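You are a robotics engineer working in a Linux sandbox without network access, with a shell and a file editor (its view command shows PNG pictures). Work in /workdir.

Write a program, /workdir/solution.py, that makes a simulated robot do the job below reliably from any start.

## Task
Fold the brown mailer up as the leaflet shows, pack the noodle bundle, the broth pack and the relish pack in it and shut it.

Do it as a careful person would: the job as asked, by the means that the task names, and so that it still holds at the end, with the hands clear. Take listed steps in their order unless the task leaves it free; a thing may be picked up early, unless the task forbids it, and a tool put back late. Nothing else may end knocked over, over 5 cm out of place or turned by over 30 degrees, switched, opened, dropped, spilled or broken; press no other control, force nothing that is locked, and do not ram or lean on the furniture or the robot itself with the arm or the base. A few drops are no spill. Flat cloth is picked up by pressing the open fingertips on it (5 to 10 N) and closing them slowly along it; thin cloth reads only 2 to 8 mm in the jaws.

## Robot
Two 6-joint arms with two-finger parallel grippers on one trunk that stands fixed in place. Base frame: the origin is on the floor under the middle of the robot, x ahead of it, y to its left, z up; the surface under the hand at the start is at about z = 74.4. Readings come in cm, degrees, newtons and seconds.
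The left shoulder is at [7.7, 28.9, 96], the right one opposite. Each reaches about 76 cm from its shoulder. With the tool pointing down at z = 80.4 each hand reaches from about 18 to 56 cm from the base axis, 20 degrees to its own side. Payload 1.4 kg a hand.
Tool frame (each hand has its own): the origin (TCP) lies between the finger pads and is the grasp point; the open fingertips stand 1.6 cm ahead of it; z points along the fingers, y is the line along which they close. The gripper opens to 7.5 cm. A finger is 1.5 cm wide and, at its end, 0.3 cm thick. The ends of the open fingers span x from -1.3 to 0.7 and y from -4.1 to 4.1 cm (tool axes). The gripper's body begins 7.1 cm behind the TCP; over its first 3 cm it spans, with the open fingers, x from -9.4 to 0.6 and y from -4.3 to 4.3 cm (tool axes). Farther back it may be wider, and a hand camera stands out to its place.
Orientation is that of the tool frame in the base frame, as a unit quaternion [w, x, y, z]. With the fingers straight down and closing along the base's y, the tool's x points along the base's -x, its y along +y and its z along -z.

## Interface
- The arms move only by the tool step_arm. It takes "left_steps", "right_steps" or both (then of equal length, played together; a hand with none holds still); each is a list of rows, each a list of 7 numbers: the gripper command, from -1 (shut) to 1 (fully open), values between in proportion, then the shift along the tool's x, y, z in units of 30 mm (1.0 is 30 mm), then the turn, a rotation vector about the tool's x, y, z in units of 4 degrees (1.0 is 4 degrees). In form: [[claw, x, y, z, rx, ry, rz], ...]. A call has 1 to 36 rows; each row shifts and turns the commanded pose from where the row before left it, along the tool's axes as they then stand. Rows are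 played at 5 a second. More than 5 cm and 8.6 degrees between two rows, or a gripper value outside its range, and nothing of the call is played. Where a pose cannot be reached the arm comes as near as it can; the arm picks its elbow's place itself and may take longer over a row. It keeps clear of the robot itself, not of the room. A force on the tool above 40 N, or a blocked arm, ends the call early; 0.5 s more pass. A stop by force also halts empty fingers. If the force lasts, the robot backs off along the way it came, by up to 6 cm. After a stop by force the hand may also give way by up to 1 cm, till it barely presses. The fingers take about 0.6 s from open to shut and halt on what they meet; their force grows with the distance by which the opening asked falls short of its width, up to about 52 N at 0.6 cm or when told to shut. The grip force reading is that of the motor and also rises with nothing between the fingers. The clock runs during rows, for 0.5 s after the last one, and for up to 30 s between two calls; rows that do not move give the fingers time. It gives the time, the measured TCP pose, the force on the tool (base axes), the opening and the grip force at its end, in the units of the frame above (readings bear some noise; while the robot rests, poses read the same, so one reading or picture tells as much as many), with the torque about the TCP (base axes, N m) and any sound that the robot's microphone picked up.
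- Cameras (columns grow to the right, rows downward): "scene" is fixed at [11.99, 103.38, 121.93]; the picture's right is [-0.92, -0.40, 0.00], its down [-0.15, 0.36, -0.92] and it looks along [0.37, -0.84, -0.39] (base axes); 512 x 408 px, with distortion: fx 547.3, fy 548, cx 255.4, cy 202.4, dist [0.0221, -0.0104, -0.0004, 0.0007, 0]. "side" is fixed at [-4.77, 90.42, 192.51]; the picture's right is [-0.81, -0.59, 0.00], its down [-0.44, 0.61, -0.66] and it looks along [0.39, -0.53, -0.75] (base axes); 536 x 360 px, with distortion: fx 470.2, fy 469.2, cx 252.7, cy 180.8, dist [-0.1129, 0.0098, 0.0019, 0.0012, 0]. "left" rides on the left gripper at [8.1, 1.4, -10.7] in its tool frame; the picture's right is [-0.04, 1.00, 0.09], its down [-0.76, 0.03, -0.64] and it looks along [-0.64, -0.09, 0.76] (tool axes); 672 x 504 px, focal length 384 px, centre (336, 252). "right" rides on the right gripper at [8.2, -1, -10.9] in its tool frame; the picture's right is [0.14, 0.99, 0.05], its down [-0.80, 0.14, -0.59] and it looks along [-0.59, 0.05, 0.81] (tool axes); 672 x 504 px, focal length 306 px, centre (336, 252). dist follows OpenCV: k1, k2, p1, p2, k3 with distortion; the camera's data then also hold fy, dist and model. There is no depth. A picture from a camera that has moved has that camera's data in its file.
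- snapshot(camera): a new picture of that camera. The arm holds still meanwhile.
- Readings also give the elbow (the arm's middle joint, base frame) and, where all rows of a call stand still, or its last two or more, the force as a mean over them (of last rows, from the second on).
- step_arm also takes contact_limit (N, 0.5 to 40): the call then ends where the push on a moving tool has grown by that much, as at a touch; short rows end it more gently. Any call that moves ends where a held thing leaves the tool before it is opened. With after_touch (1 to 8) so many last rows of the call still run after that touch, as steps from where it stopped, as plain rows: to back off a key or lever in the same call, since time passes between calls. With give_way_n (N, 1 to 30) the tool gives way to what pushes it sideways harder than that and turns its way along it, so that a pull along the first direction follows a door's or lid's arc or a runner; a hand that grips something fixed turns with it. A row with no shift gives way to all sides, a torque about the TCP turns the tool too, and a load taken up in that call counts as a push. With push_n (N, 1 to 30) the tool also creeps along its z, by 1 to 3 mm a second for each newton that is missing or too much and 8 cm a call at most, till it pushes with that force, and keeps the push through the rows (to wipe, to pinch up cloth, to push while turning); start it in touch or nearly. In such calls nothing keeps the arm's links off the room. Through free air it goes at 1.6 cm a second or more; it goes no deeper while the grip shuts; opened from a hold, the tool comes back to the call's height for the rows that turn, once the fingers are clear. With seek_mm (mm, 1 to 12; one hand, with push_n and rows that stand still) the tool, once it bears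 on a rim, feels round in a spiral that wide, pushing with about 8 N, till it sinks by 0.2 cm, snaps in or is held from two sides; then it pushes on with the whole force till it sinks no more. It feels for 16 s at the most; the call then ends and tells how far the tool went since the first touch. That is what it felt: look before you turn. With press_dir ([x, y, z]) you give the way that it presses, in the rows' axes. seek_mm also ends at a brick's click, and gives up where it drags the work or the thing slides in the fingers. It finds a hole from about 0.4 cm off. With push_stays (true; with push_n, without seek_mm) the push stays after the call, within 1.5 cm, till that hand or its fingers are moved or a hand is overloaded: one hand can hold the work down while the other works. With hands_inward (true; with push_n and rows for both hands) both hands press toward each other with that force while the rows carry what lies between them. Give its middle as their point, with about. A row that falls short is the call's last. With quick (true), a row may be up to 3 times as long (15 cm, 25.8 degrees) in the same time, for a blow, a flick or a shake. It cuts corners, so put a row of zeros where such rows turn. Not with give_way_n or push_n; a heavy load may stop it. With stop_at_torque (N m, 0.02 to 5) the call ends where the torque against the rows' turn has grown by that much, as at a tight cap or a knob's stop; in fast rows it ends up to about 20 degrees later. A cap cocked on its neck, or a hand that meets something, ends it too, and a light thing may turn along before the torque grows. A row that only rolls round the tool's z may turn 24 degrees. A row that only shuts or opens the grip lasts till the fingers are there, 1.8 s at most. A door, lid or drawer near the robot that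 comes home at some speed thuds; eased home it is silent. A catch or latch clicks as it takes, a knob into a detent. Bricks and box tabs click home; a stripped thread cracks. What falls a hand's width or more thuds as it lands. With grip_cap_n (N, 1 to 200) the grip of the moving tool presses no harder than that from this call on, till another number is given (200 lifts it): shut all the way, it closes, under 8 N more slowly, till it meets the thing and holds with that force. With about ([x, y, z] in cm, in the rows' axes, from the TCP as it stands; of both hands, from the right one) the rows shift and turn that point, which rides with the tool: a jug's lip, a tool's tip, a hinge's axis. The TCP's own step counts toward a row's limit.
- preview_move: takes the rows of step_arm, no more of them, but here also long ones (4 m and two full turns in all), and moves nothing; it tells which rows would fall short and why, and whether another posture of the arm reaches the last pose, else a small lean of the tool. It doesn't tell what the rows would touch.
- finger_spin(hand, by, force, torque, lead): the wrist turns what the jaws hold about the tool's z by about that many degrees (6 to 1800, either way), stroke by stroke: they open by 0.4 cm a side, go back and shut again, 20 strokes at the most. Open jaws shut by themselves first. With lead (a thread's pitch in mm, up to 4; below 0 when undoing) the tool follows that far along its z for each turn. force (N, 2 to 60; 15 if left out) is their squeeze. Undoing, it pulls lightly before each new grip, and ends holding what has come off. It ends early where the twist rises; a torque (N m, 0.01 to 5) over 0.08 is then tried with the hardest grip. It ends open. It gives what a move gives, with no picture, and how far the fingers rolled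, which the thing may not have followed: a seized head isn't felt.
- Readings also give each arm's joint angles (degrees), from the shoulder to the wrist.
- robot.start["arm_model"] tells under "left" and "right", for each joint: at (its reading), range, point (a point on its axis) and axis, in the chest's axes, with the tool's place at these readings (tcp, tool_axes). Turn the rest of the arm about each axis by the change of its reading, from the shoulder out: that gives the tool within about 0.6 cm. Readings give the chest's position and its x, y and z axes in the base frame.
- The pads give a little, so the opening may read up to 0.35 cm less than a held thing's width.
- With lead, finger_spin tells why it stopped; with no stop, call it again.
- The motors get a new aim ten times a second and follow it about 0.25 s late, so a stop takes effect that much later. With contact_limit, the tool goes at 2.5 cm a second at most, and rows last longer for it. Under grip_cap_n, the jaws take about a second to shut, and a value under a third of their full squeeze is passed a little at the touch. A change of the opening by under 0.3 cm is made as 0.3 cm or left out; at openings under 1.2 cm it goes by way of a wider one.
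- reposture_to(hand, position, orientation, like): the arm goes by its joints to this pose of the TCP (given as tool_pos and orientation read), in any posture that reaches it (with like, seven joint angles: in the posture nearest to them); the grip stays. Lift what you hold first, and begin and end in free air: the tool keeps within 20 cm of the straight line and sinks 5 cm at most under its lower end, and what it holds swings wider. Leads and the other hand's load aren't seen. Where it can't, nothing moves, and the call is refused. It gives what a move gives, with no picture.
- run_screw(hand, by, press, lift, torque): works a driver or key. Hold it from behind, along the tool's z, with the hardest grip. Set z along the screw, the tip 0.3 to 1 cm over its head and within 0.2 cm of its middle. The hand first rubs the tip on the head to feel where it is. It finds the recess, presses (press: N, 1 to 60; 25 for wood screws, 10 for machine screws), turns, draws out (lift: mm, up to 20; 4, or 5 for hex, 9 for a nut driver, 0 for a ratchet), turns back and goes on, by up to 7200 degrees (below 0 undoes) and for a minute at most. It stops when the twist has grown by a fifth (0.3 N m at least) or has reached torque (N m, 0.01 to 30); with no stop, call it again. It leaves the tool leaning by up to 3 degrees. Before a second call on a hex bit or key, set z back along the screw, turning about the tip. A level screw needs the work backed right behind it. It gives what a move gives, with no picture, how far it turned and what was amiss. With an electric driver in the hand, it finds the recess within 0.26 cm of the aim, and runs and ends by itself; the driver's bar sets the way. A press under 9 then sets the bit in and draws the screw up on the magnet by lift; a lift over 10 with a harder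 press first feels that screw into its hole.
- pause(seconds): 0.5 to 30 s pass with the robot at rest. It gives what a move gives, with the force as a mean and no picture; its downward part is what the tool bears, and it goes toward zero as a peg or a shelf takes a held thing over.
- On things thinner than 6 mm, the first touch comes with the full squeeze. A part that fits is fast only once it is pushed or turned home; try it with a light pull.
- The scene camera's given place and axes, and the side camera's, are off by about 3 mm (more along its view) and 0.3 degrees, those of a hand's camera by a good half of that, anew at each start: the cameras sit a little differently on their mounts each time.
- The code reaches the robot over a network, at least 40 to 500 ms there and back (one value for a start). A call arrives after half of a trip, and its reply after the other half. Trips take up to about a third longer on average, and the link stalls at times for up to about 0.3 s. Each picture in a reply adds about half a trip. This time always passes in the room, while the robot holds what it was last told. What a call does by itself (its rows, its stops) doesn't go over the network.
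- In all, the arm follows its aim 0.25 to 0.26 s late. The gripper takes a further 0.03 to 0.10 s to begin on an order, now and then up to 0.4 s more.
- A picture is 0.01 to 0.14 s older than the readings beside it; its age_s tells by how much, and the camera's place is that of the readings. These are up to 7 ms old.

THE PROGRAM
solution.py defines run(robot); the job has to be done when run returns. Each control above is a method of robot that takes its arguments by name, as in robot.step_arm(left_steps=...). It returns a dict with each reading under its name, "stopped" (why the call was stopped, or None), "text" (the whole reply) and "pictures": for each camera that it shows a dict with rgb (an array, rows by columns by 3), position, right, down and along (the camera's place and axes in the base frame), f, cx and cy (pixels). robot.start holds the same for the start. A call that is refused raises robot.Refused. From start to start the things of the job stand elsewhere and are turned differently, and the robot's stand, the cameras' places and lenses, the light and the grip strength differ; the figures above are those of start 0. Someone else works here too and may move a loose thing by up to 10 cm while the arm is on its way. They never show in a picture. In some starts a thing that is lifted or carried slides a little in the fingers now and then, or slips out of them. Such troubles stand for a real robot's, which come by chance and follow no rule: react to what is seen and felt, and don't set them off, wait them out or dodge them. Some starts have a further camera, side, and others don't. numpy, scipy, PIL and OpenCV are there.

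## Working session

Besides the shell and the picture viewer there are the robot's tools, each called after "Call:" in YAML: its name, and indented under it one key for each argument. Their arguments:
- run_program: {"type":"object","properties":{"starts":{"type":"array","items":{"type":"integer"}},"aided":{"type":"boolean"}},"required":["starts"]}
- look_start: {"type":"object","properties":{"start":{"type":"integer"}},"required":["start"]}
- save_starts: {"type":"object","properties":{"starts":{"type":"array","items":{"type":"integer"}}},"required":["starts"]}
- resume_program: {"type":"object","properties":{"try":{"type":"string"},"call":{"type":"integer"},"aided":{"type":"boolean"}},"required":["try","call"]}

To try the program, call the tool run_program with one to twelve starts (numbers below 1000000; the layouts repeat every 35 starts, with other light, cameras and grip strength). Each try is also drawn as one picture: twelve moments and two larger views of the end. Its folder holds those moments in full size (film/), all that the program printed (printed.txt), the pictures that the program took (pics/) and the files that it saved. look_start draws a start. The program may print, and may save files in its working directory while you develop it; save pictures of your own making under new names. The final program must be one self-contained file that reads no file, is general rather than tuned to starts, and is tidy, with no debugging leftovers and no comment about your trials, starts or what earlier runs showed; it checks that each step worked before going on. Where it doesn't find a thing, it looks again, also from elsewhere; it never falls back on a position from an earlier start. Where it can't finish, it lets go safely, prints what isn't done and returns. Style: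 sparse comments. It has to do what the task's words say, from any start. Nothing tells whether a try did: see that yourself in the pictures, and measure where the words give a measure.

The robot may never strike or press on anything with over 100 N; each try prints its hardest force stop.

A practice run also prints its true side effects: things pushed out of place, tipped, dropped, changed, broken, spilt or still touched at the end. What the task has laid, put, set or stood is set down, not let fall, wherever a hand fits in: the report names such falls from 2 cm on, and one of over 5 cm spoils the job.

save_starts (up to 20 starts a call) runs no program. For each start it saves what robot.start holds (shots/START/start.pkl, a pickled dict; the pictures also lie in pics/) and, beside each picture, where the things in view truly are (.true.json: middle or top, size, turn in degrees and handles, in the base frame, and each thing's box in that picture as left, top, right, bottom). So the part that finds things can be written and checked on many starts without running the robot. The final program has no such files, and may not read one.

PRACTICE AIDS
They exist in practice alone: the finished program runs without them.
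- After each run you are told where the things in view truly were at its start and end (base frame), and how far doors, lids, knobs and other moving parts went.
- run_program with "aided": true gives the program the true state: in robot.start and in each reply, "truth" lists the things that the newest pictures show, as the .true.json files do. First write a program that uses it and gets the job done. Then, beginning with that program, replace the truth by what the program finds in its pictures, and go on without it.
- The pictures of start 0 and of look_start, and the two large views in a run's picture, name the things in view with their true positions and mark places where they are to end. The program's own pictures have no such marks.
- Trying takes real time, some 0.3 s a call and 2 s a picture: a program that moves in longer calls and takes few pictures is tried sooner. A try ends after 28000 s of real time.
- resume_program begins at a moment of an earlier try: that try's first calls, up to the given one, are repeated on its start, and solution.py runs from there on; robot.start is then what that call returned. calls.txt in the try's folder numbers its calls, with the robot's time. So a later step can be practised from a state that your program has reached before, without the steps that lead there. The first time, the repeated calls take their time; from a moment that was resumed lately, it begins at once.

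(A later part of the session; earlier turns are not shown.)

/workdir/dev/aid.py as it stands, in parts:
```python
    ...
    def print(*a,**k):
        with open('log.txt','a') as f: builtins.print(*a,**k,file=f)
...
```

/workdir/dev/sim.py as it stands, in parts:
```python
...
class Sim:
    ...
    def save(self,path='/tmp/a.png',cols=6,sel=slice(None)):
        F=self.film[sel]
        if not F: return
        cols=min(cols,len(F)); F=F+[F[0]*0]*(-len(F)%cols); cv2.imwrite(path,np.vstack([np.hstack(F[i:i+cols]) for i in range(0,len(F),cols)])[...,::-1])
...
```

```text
truly, at the start (base frame, cm): brown mailer middle [36.4, 11.8, 73.8], turned -81.0 degrees; noodle bundle middle [43.1, 45.4, 74.5], turned -146.0 degrees; brown mailer inside top [36.8, 11.8, 74.0], turned -81.0 degrees; broth pack middle [39.1, -29.0, 74.5], turned -28.0 degrees; relish pack middle [49.7, -12.4, 74.5], turned -91.0 degrees; brown mailer right front ear middle [29.6, -2.1, 73.8], turned to -0.0 degrees (shut 90.0, open 0.0); brown mailer left front ear middle [25.7, 22.9, 73.8], turned to -0.0 degrees (shut 90.0, open 0.0); brown mailer front wall middle [27.5, 10.4, 73.8], turned to 0.0 degrees (shut 90.0, open 0.0); brown mailer right wall top middle [39.0, -5.0, 73.8], turned to 0.0 degrees (shut 90.0, open 0.0); brown mailer right outer wall middle [38.5, -1.6, 73.8], turned to -0.0 degrees (shut 90.0, open 0.0); brown mailer right inner wall middle [39.6, -8.4, 73.8], turned to 0.0 degrees (shut 90.0, open 0.0); brown mailer left outer wall middle [34.4, 25.1, 73.8], turned to -0.0 degrees (shut 90.0, open 0.0); brown mailer left wall top middle [33.8, 28.6, 73.8], turned to 0.0 degrees (shut 90.0, open 0.0); brown mailer left inner wall middle [33.3, 32.0, 73.8], turned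 to 0.0 degrees (shut 90.0, open 0.0); brown mailer left back ear middle [43.3, 25.6, 73.8], turned to 0.0 degrees (shut 90.0, open 0.0); brown mailer back wall middle [45.4, 13.2, 73.8], turned to -0.0 degrees (shut 90.0, open 0.0)
truly, at the end (base frame, cm): brown mailer middle [41.1, 1.4, 73.8], turned -94.0 degrees; noodle bundle middle [41.2, 0.8, 74.8], turned 86.0 degrees; brown mailer inside top [41.5, 1.3, 74.0], turned -94.0 degrees; broth pack middle [40.8, 0.5, 76.5], turned 86.0 degrees; relish pack middle [40.8, 0.8, 78.2], turned -94.0 degrees; brown mailer left wall top middle [41.8, 11.4, 80.2], turned to 80.5 degrees (shut 90.0, open 0.0); brown mailer left front ear middle [38.5, 11.6, 76.9], turned to 89.5 degrees (shut 90.0, open 0.0); brown mailer right wall top middle [40.3, -8.6, 80.2], turned to 81.1 degrees (shut 90.0, open 0.0); brown mailer left outer wall middle [41.9, 11.7, 77.0], turned to 89.6 degrees (shut 90.0, open 0.0); brown mailer left inner wall middle [41.8, 11.0, 77.1], turned to 98.8 degrees (shut 90.0, open 0.0); brown mailer right front ear middle [37.0, -8.4, 76.9], turned to 89.5 degrees (shut 90.0, open 0.0); brown mailer left lid wing middle [41.8, 10.0, 77.6], turned to 103.2 degrees (shut 90.0, open 0.0); brown mailer right outer wall middle [40.3, -9.0, 77.0], turned to 89.6 degrees (shut 90.0, open 0.0); brown mailer right inner wall middle [40.3, -8.2, 77.1], turned to 98.2 degrees (shut 90.0, open 0.0); brown mailer right lid wing middle [40.5, -7.3, 77.6], turned to 103.0 degrees (shut 90.0, open 0.0); brown mailer left back ear middle [45.0, 11.1, 76.8], turned to 89.5 degrees (shut 90.0, open 0.0)
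truly, parts that move: brown mailer right front ear turns from 90 (shut) to 0 (open) degrees: -0 at the start, -27.9 to 156.5 on the way, 89.5 at the end; brown mailer left front ear turns from 90 (shut) to 0 (open) degrees: -0 at the start, -27.9 to 152.9 on the way, 89.5 at the end; brown mailer front wall turns from 90 (shut) to 0 (open) degrees: 0 at the start, -21.6 to 146.7 on the way, 89.2 at the end; brown mailer right wall top turns from 90 (shut) to 0 (open) degrees: 0 at the start, 0 to 98.7 on the way, 81.1 at the end; brown mailer right outer wall turns from 90 (shut) to 0 (open) degrees: -0 at the start, -0.8 to 90.4 on the way, 89.6 at the end; brown mailer right inner wall turns from 90 (shut) to 0 (open) degrees: 0 at the start, 0 to 109.8 on the way, 98.2 at the end; brown mailer left outer wall turns from 90 (shut) to 0 (open) degrees: -0 at the start, -0.8 to 90.4 on the way, 89.6 at the end; brown mailer left wall top turns from 90 (shut) to 0 (open) degrees: 0 at the start, 0 to 96.6 on the way, 80.5 at the end
The mailer is folded, packed and shut.

start 352: the program ran to its end; ended at 1155 s after 764 calls; force stops 0; side effects: none; picture: runs/063_start352/film.png
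truly, at the start (base frame, cm): brown mailer middle [36.3, -6.8, 73.6], turned 124.0 degrees; noodle bundle middle [34.5, 29.4, 74.3], turned -164.0 degrees; brown mailer inside top [36.0, -7.1, 73.7], turned 124.0 degrees; broth pack middle [20.3, -38.4, 74.2], turned 104.0 degrees; relish pack middle [41.9, -36.3, 74.3], turned 42.0 degrees; brown mailer right outer wall middle [28.7, 4.3, 73.6], turned to -0.0 degrees (shut 90.0, open 0.0); brown mailer right wall top middle [26.8, 7.2, 73.6], turned to 0.0 degrees (shut 90.0, open 0.0); brown mailer right inner wall middle [24.8, 10.0, 73.6], turned to 0.0 degrees (shut 90.0, open 0.0); brown mailer right back ear middle [21.9, -1.4, 73.6], turned to 0.0 degrees (shut 90.0, open 0.0); brown mailer right front ear middle [36.6, 8.6, 73.6], turned to -0.0 degrees (shut 90.0, open 0.0); brown mailer back wall middle [28.9, -11.9, 73.6], turned to -0.0 degrees (shut 90.0, open 0.0); brown mailer left lid wing middle [28.0, -26.5, 73.6], turned to 0.0 degrees (shut 90.0, open 0.0); brown mailer right lid wing middle [15.0, -7.5, 73.6], turned to 0.0 degrees (shut 90.0, open 0.0); brown mailer left back ear middle [36.1, -22.3, 73.6], turned to 0.0 degrees (shut 90.0, open 0.0); brown mailer front wall middle [43.8, -1.8, 73.6], turned to 0.0 degrees (shut 90.0, open 0.0); brown mailer lid middle [21.5, -16.9, 73.6], turned to -0.0 degrees (shut 90.0, open 0.0)
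truly, at the end (base frame, cm): brown mailer middle [40.8, 1.5, 73.6], turned -93.0 degrees; noodle bundle middle [40.9, 1.4, 74.6], turned 87.0 degrees; brown mailer inside top [41.2, 1.4, 73.7], turned -93.0 degrees; broth pack middle [40.5, 0.7, 76.2], turned -93.0 degrees; relish pack middle [40.8, 0.6, 77.7], turned 85.0 degrees; brown mailer left wall top middle [41.3, 11.5, 80.0], turned to 80.8 degrees (shut 90.0, open 0.0); brown mailer left front ear middle [38.0, 11.6, 76.7], turned to 89.5 degrees (shut 90.0, open 0.0); brown mailer left outer wall middle [41.3, 11.8, 76.8], turned to 89.6 degrees (shut 90.0, open 0.0); brown mailer right wall top middle [40.3, -8.5, 79.9], turned to 82.5 degrees (shut 90.0, open 0.0); brown mailer left inner wall middle [41.3, 11.1, 76.9], turned to 98.5 degrees (shut 90.0, open 0.0); brown mailer left lid wing middle [41.3, 10.1, 77.4], turned to 103.2 degrees (shut 90.0, open 0.0); brown mailer right front ear middle [37.0, -8.4, 76.7], turned to 89.5 degrees (shut 90.0, open 0.0); brown mailer right outer wall middle [40.3, -8.9, 76.8], turned to 89.6 degrees (shut 90.0, open 0.0); brown mailer left back ear middle [44.5, 11.3, 76.6], turned to 89.5 degrees (shut 90.0, open 0.0); brown mailer right inner wall middle [40.4, -8.2, 76.9], turned to 96.8 degrees (shut 90.0, open 0.0); brown mailer right lid wing middle [40.4, -7.2, 77.4], turned to 102.8 degrees (shut 90.0, open 0.0)
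truly, parts that move: brown mailer right outer wall turns from 90 (shut) to 0 (open) degrees: -0 at the start, -1.4 to 90.4 on the way, 89.6 at the end; brown mailer right wall top turns from 90 (shut) to 0 (open) degrees: 0 at the start, 0 to 99.1 on the way, 82.5 at the end; brown mailer right inner wall turns from 90 (shut) to 0 (open) degrees: 0 at the start, 0 to 102.1 on the way, 96.8 at the end; brown mailer right back ear turns from 90 (shut) to 0 (open) degrees: 0 at the start, -2.6 to 151.4 on the way, 89.5 at the end; brown mailer right front ear turns from 90 (shut) to 0 (open) degrees: -0 at the start, -27.9 to 155.7 on the way, 89.5 at the end; brown mailer back wall turns from 90 (shut) to 0 (open) degrees: -0 at the start, -0 to 138.6 on the way, 91.2 at the end; brown mailer left lid wing turns from 90 (shut) to 0 (open) degrees: 0 at the start, 0 to 172 on the way, 103.2 at the end; brown mailer right lid wing turns from 90 (shut) to 0 (open) degrees: 0 at the start, 0 to 172 on the way, 102.8 at the end
The mailer is folded, packed and shut.
```

```bash
cd /workdir && cmp solution.py runs/063_start45/solution.py && echo same && ls runs/063_start45 && ls -d runs/063_* && python3 -m py_compile solution.py && wc -l solution.py && for d in runs/063_*; do echo "== $d"; tail -n 5 $d/printed.txt; done
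```

```text
same
calls.txt
film
film.png
pics
printed.txt
solution.py
runs/063_start119
runs/063_start155
runs/063_start191
runs/063_start218
runs/063_start258
runs/063_start302
runs/063_start319
runs/063_start352
runs/063_start45
runs/063_start81
1634 solution.py
== runs/063_start119
The mailer is folded, packed and shut.
== runs/063_start155
The mailer is folded, packed and shut.
== runs/063_start191
The mailer is folded, packed and shut.
== runs/063_start218
The mailer is folded, packed and shut.
== runs/063_start258
The mailer is folded, packed and shut.
== runs/063_start302
The mailer is folded, packed and shut.
== runs/063_start319
The mailer is folded, packed and shut.
== runs/063_start352
The mailer is folded, packed and shut.
== runs/063_start45
Trouble: a pack slipped out
The mailer is folded, packed and shut.
== runs/063_start81
The mailer is folded, packed and shut.
```

```bash
cd /workdir && ls runs/063_start45/film && python3 -c "
from PIL import Image
print(Image.open('runs/063_start45/film.png').size)"
```

```text
00_0s.png
01_149s.png
02_298s.png
03_495s.png
04_701s.png
05_797s.png
06_896s.png
07_943s.png
08_1044s.png
09_1152s.png
10_1160s.png
11_1235s.png
(1280, 1000)
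```

View /workdir/runs/063_start45/film.png

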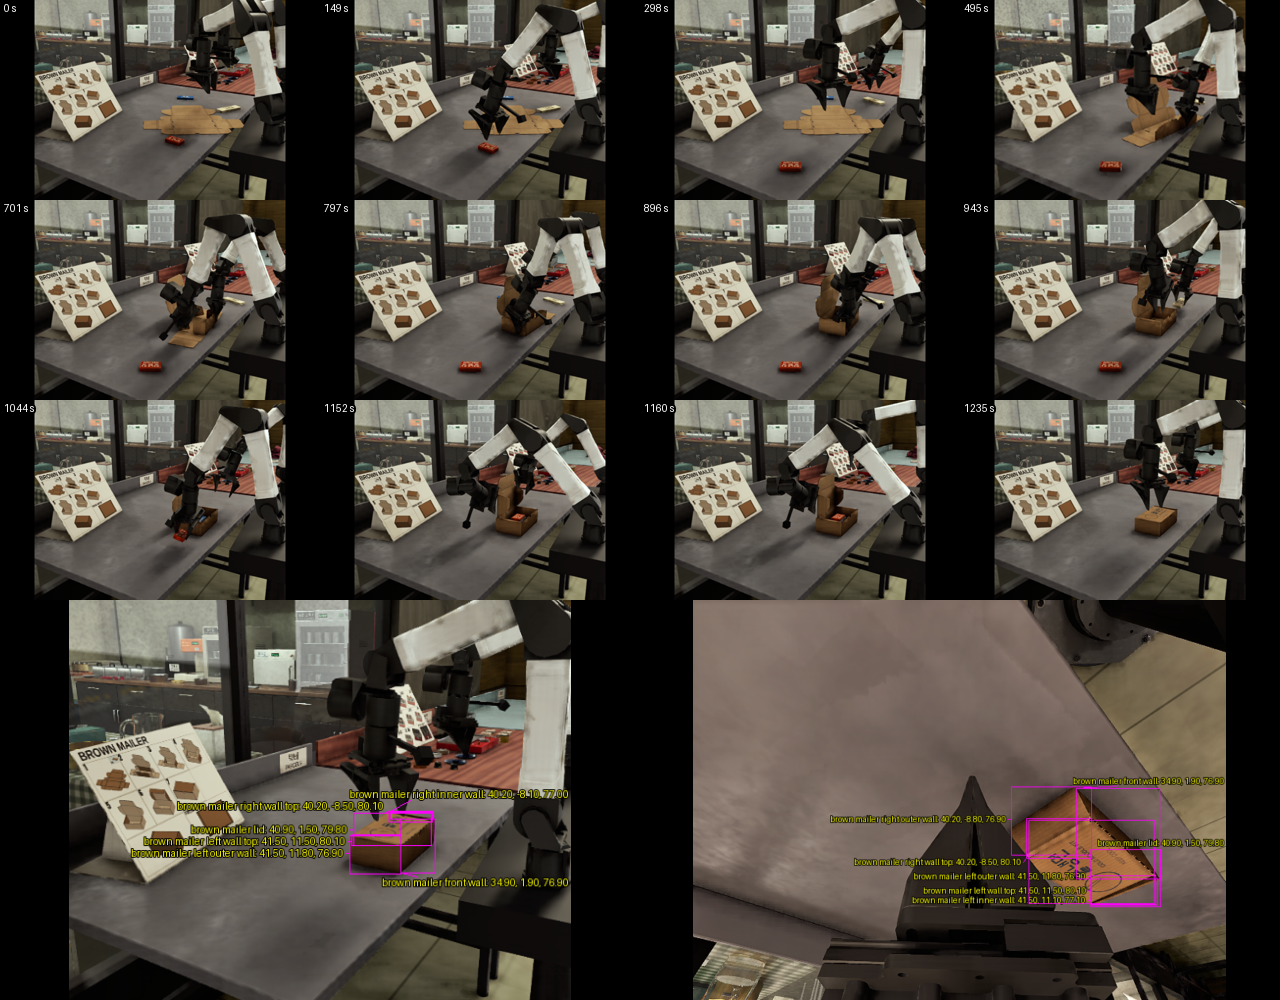

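```bash
cd /workdir && python3 -c "
from PIL import Image, ImageDraw
import glob
ds=sorted(glob.glob('runs/063_*'),key=lambda d:int(d.split('start')[1]))
ims=[]
for d in ds:
    f=sorted(glob.glob(d+'/film/*.png'))[-1]
    im=Image.open(f).convert('RGB').resize((480,382))
    ImageDraw.Draw(im).text((5,5),d.split('_')[1],fill=(255,255,0))
    ims.append(im)
M=Image.new('RGB',(480*4,382*3))
for i,im in enumerate(ims): M.paste(im,(480*(i%4),382*(i//4)))
M.save('/tmp/ends063.png')
"
```

```text
(no output)
```

View /tmp/ends063.png

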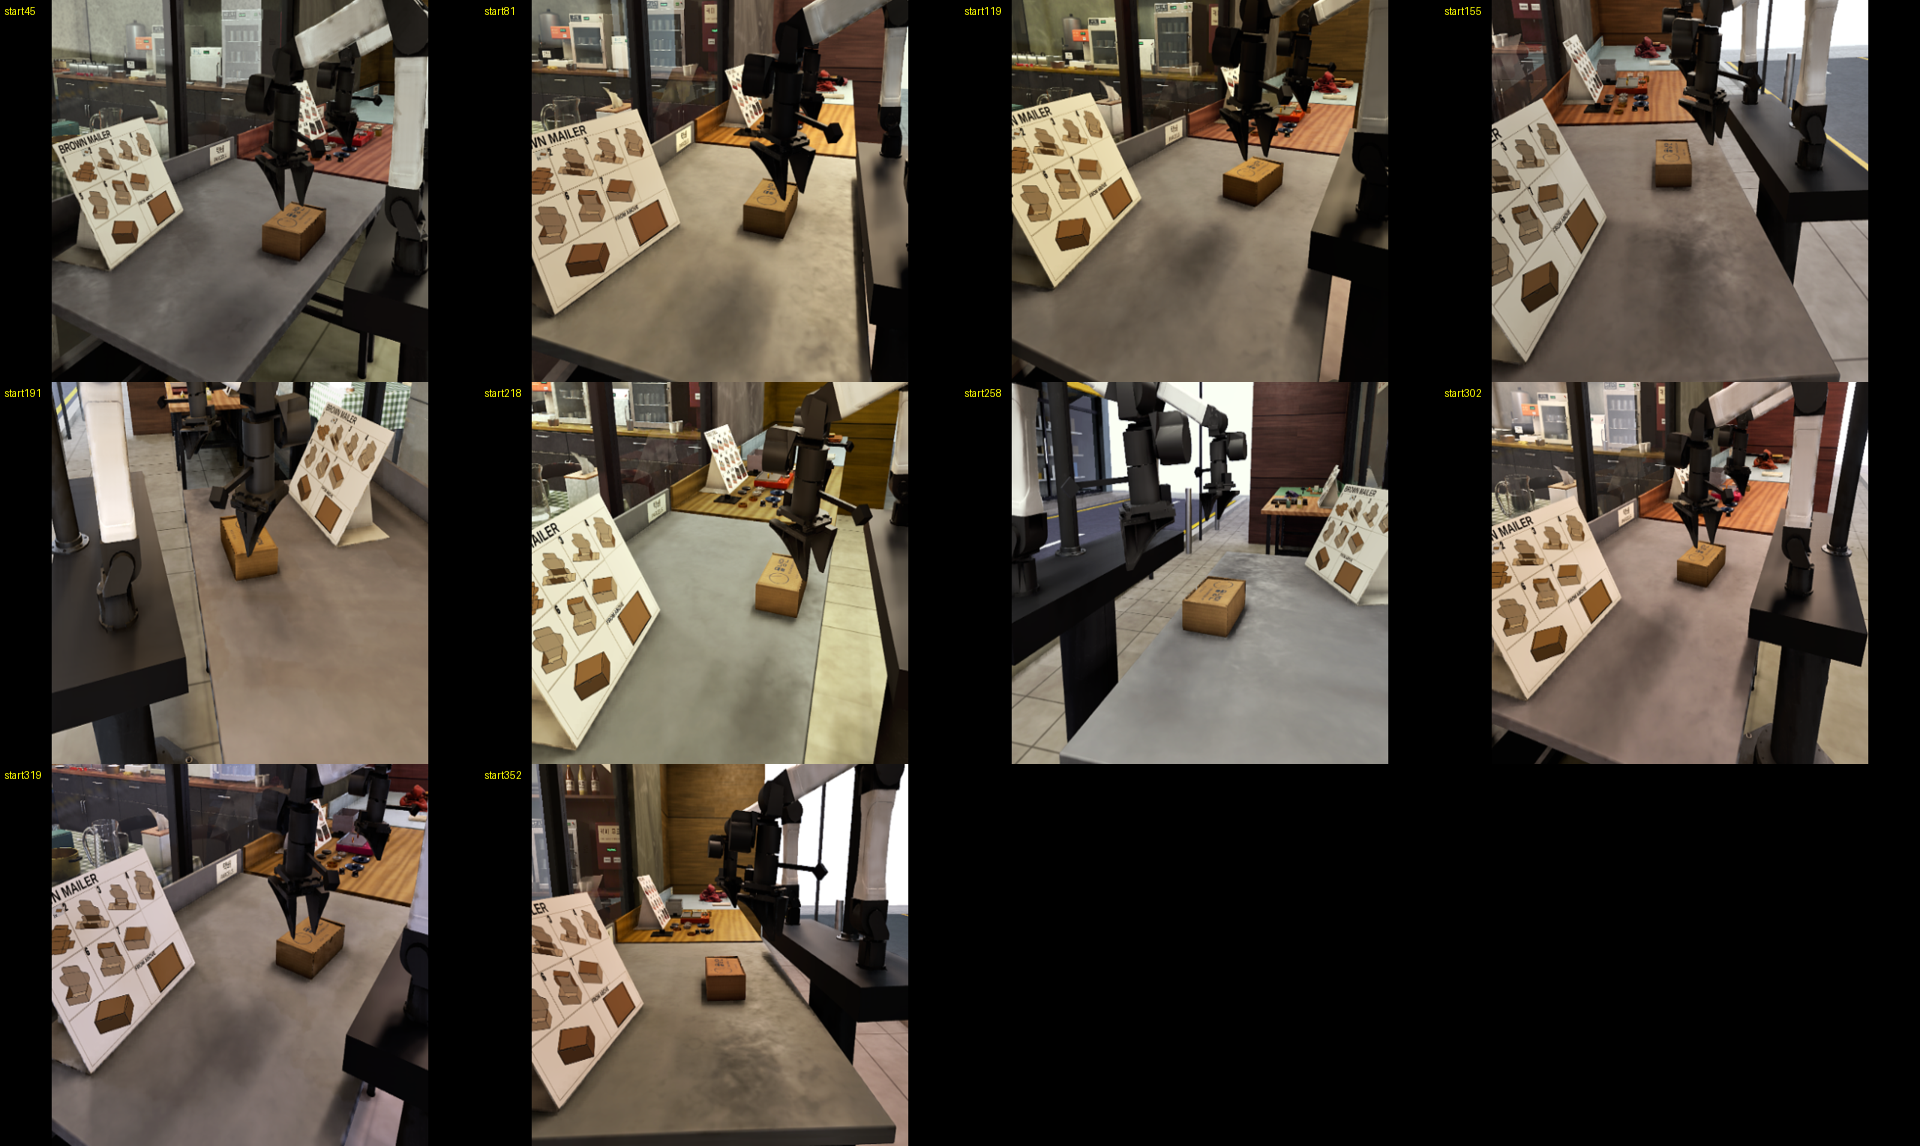

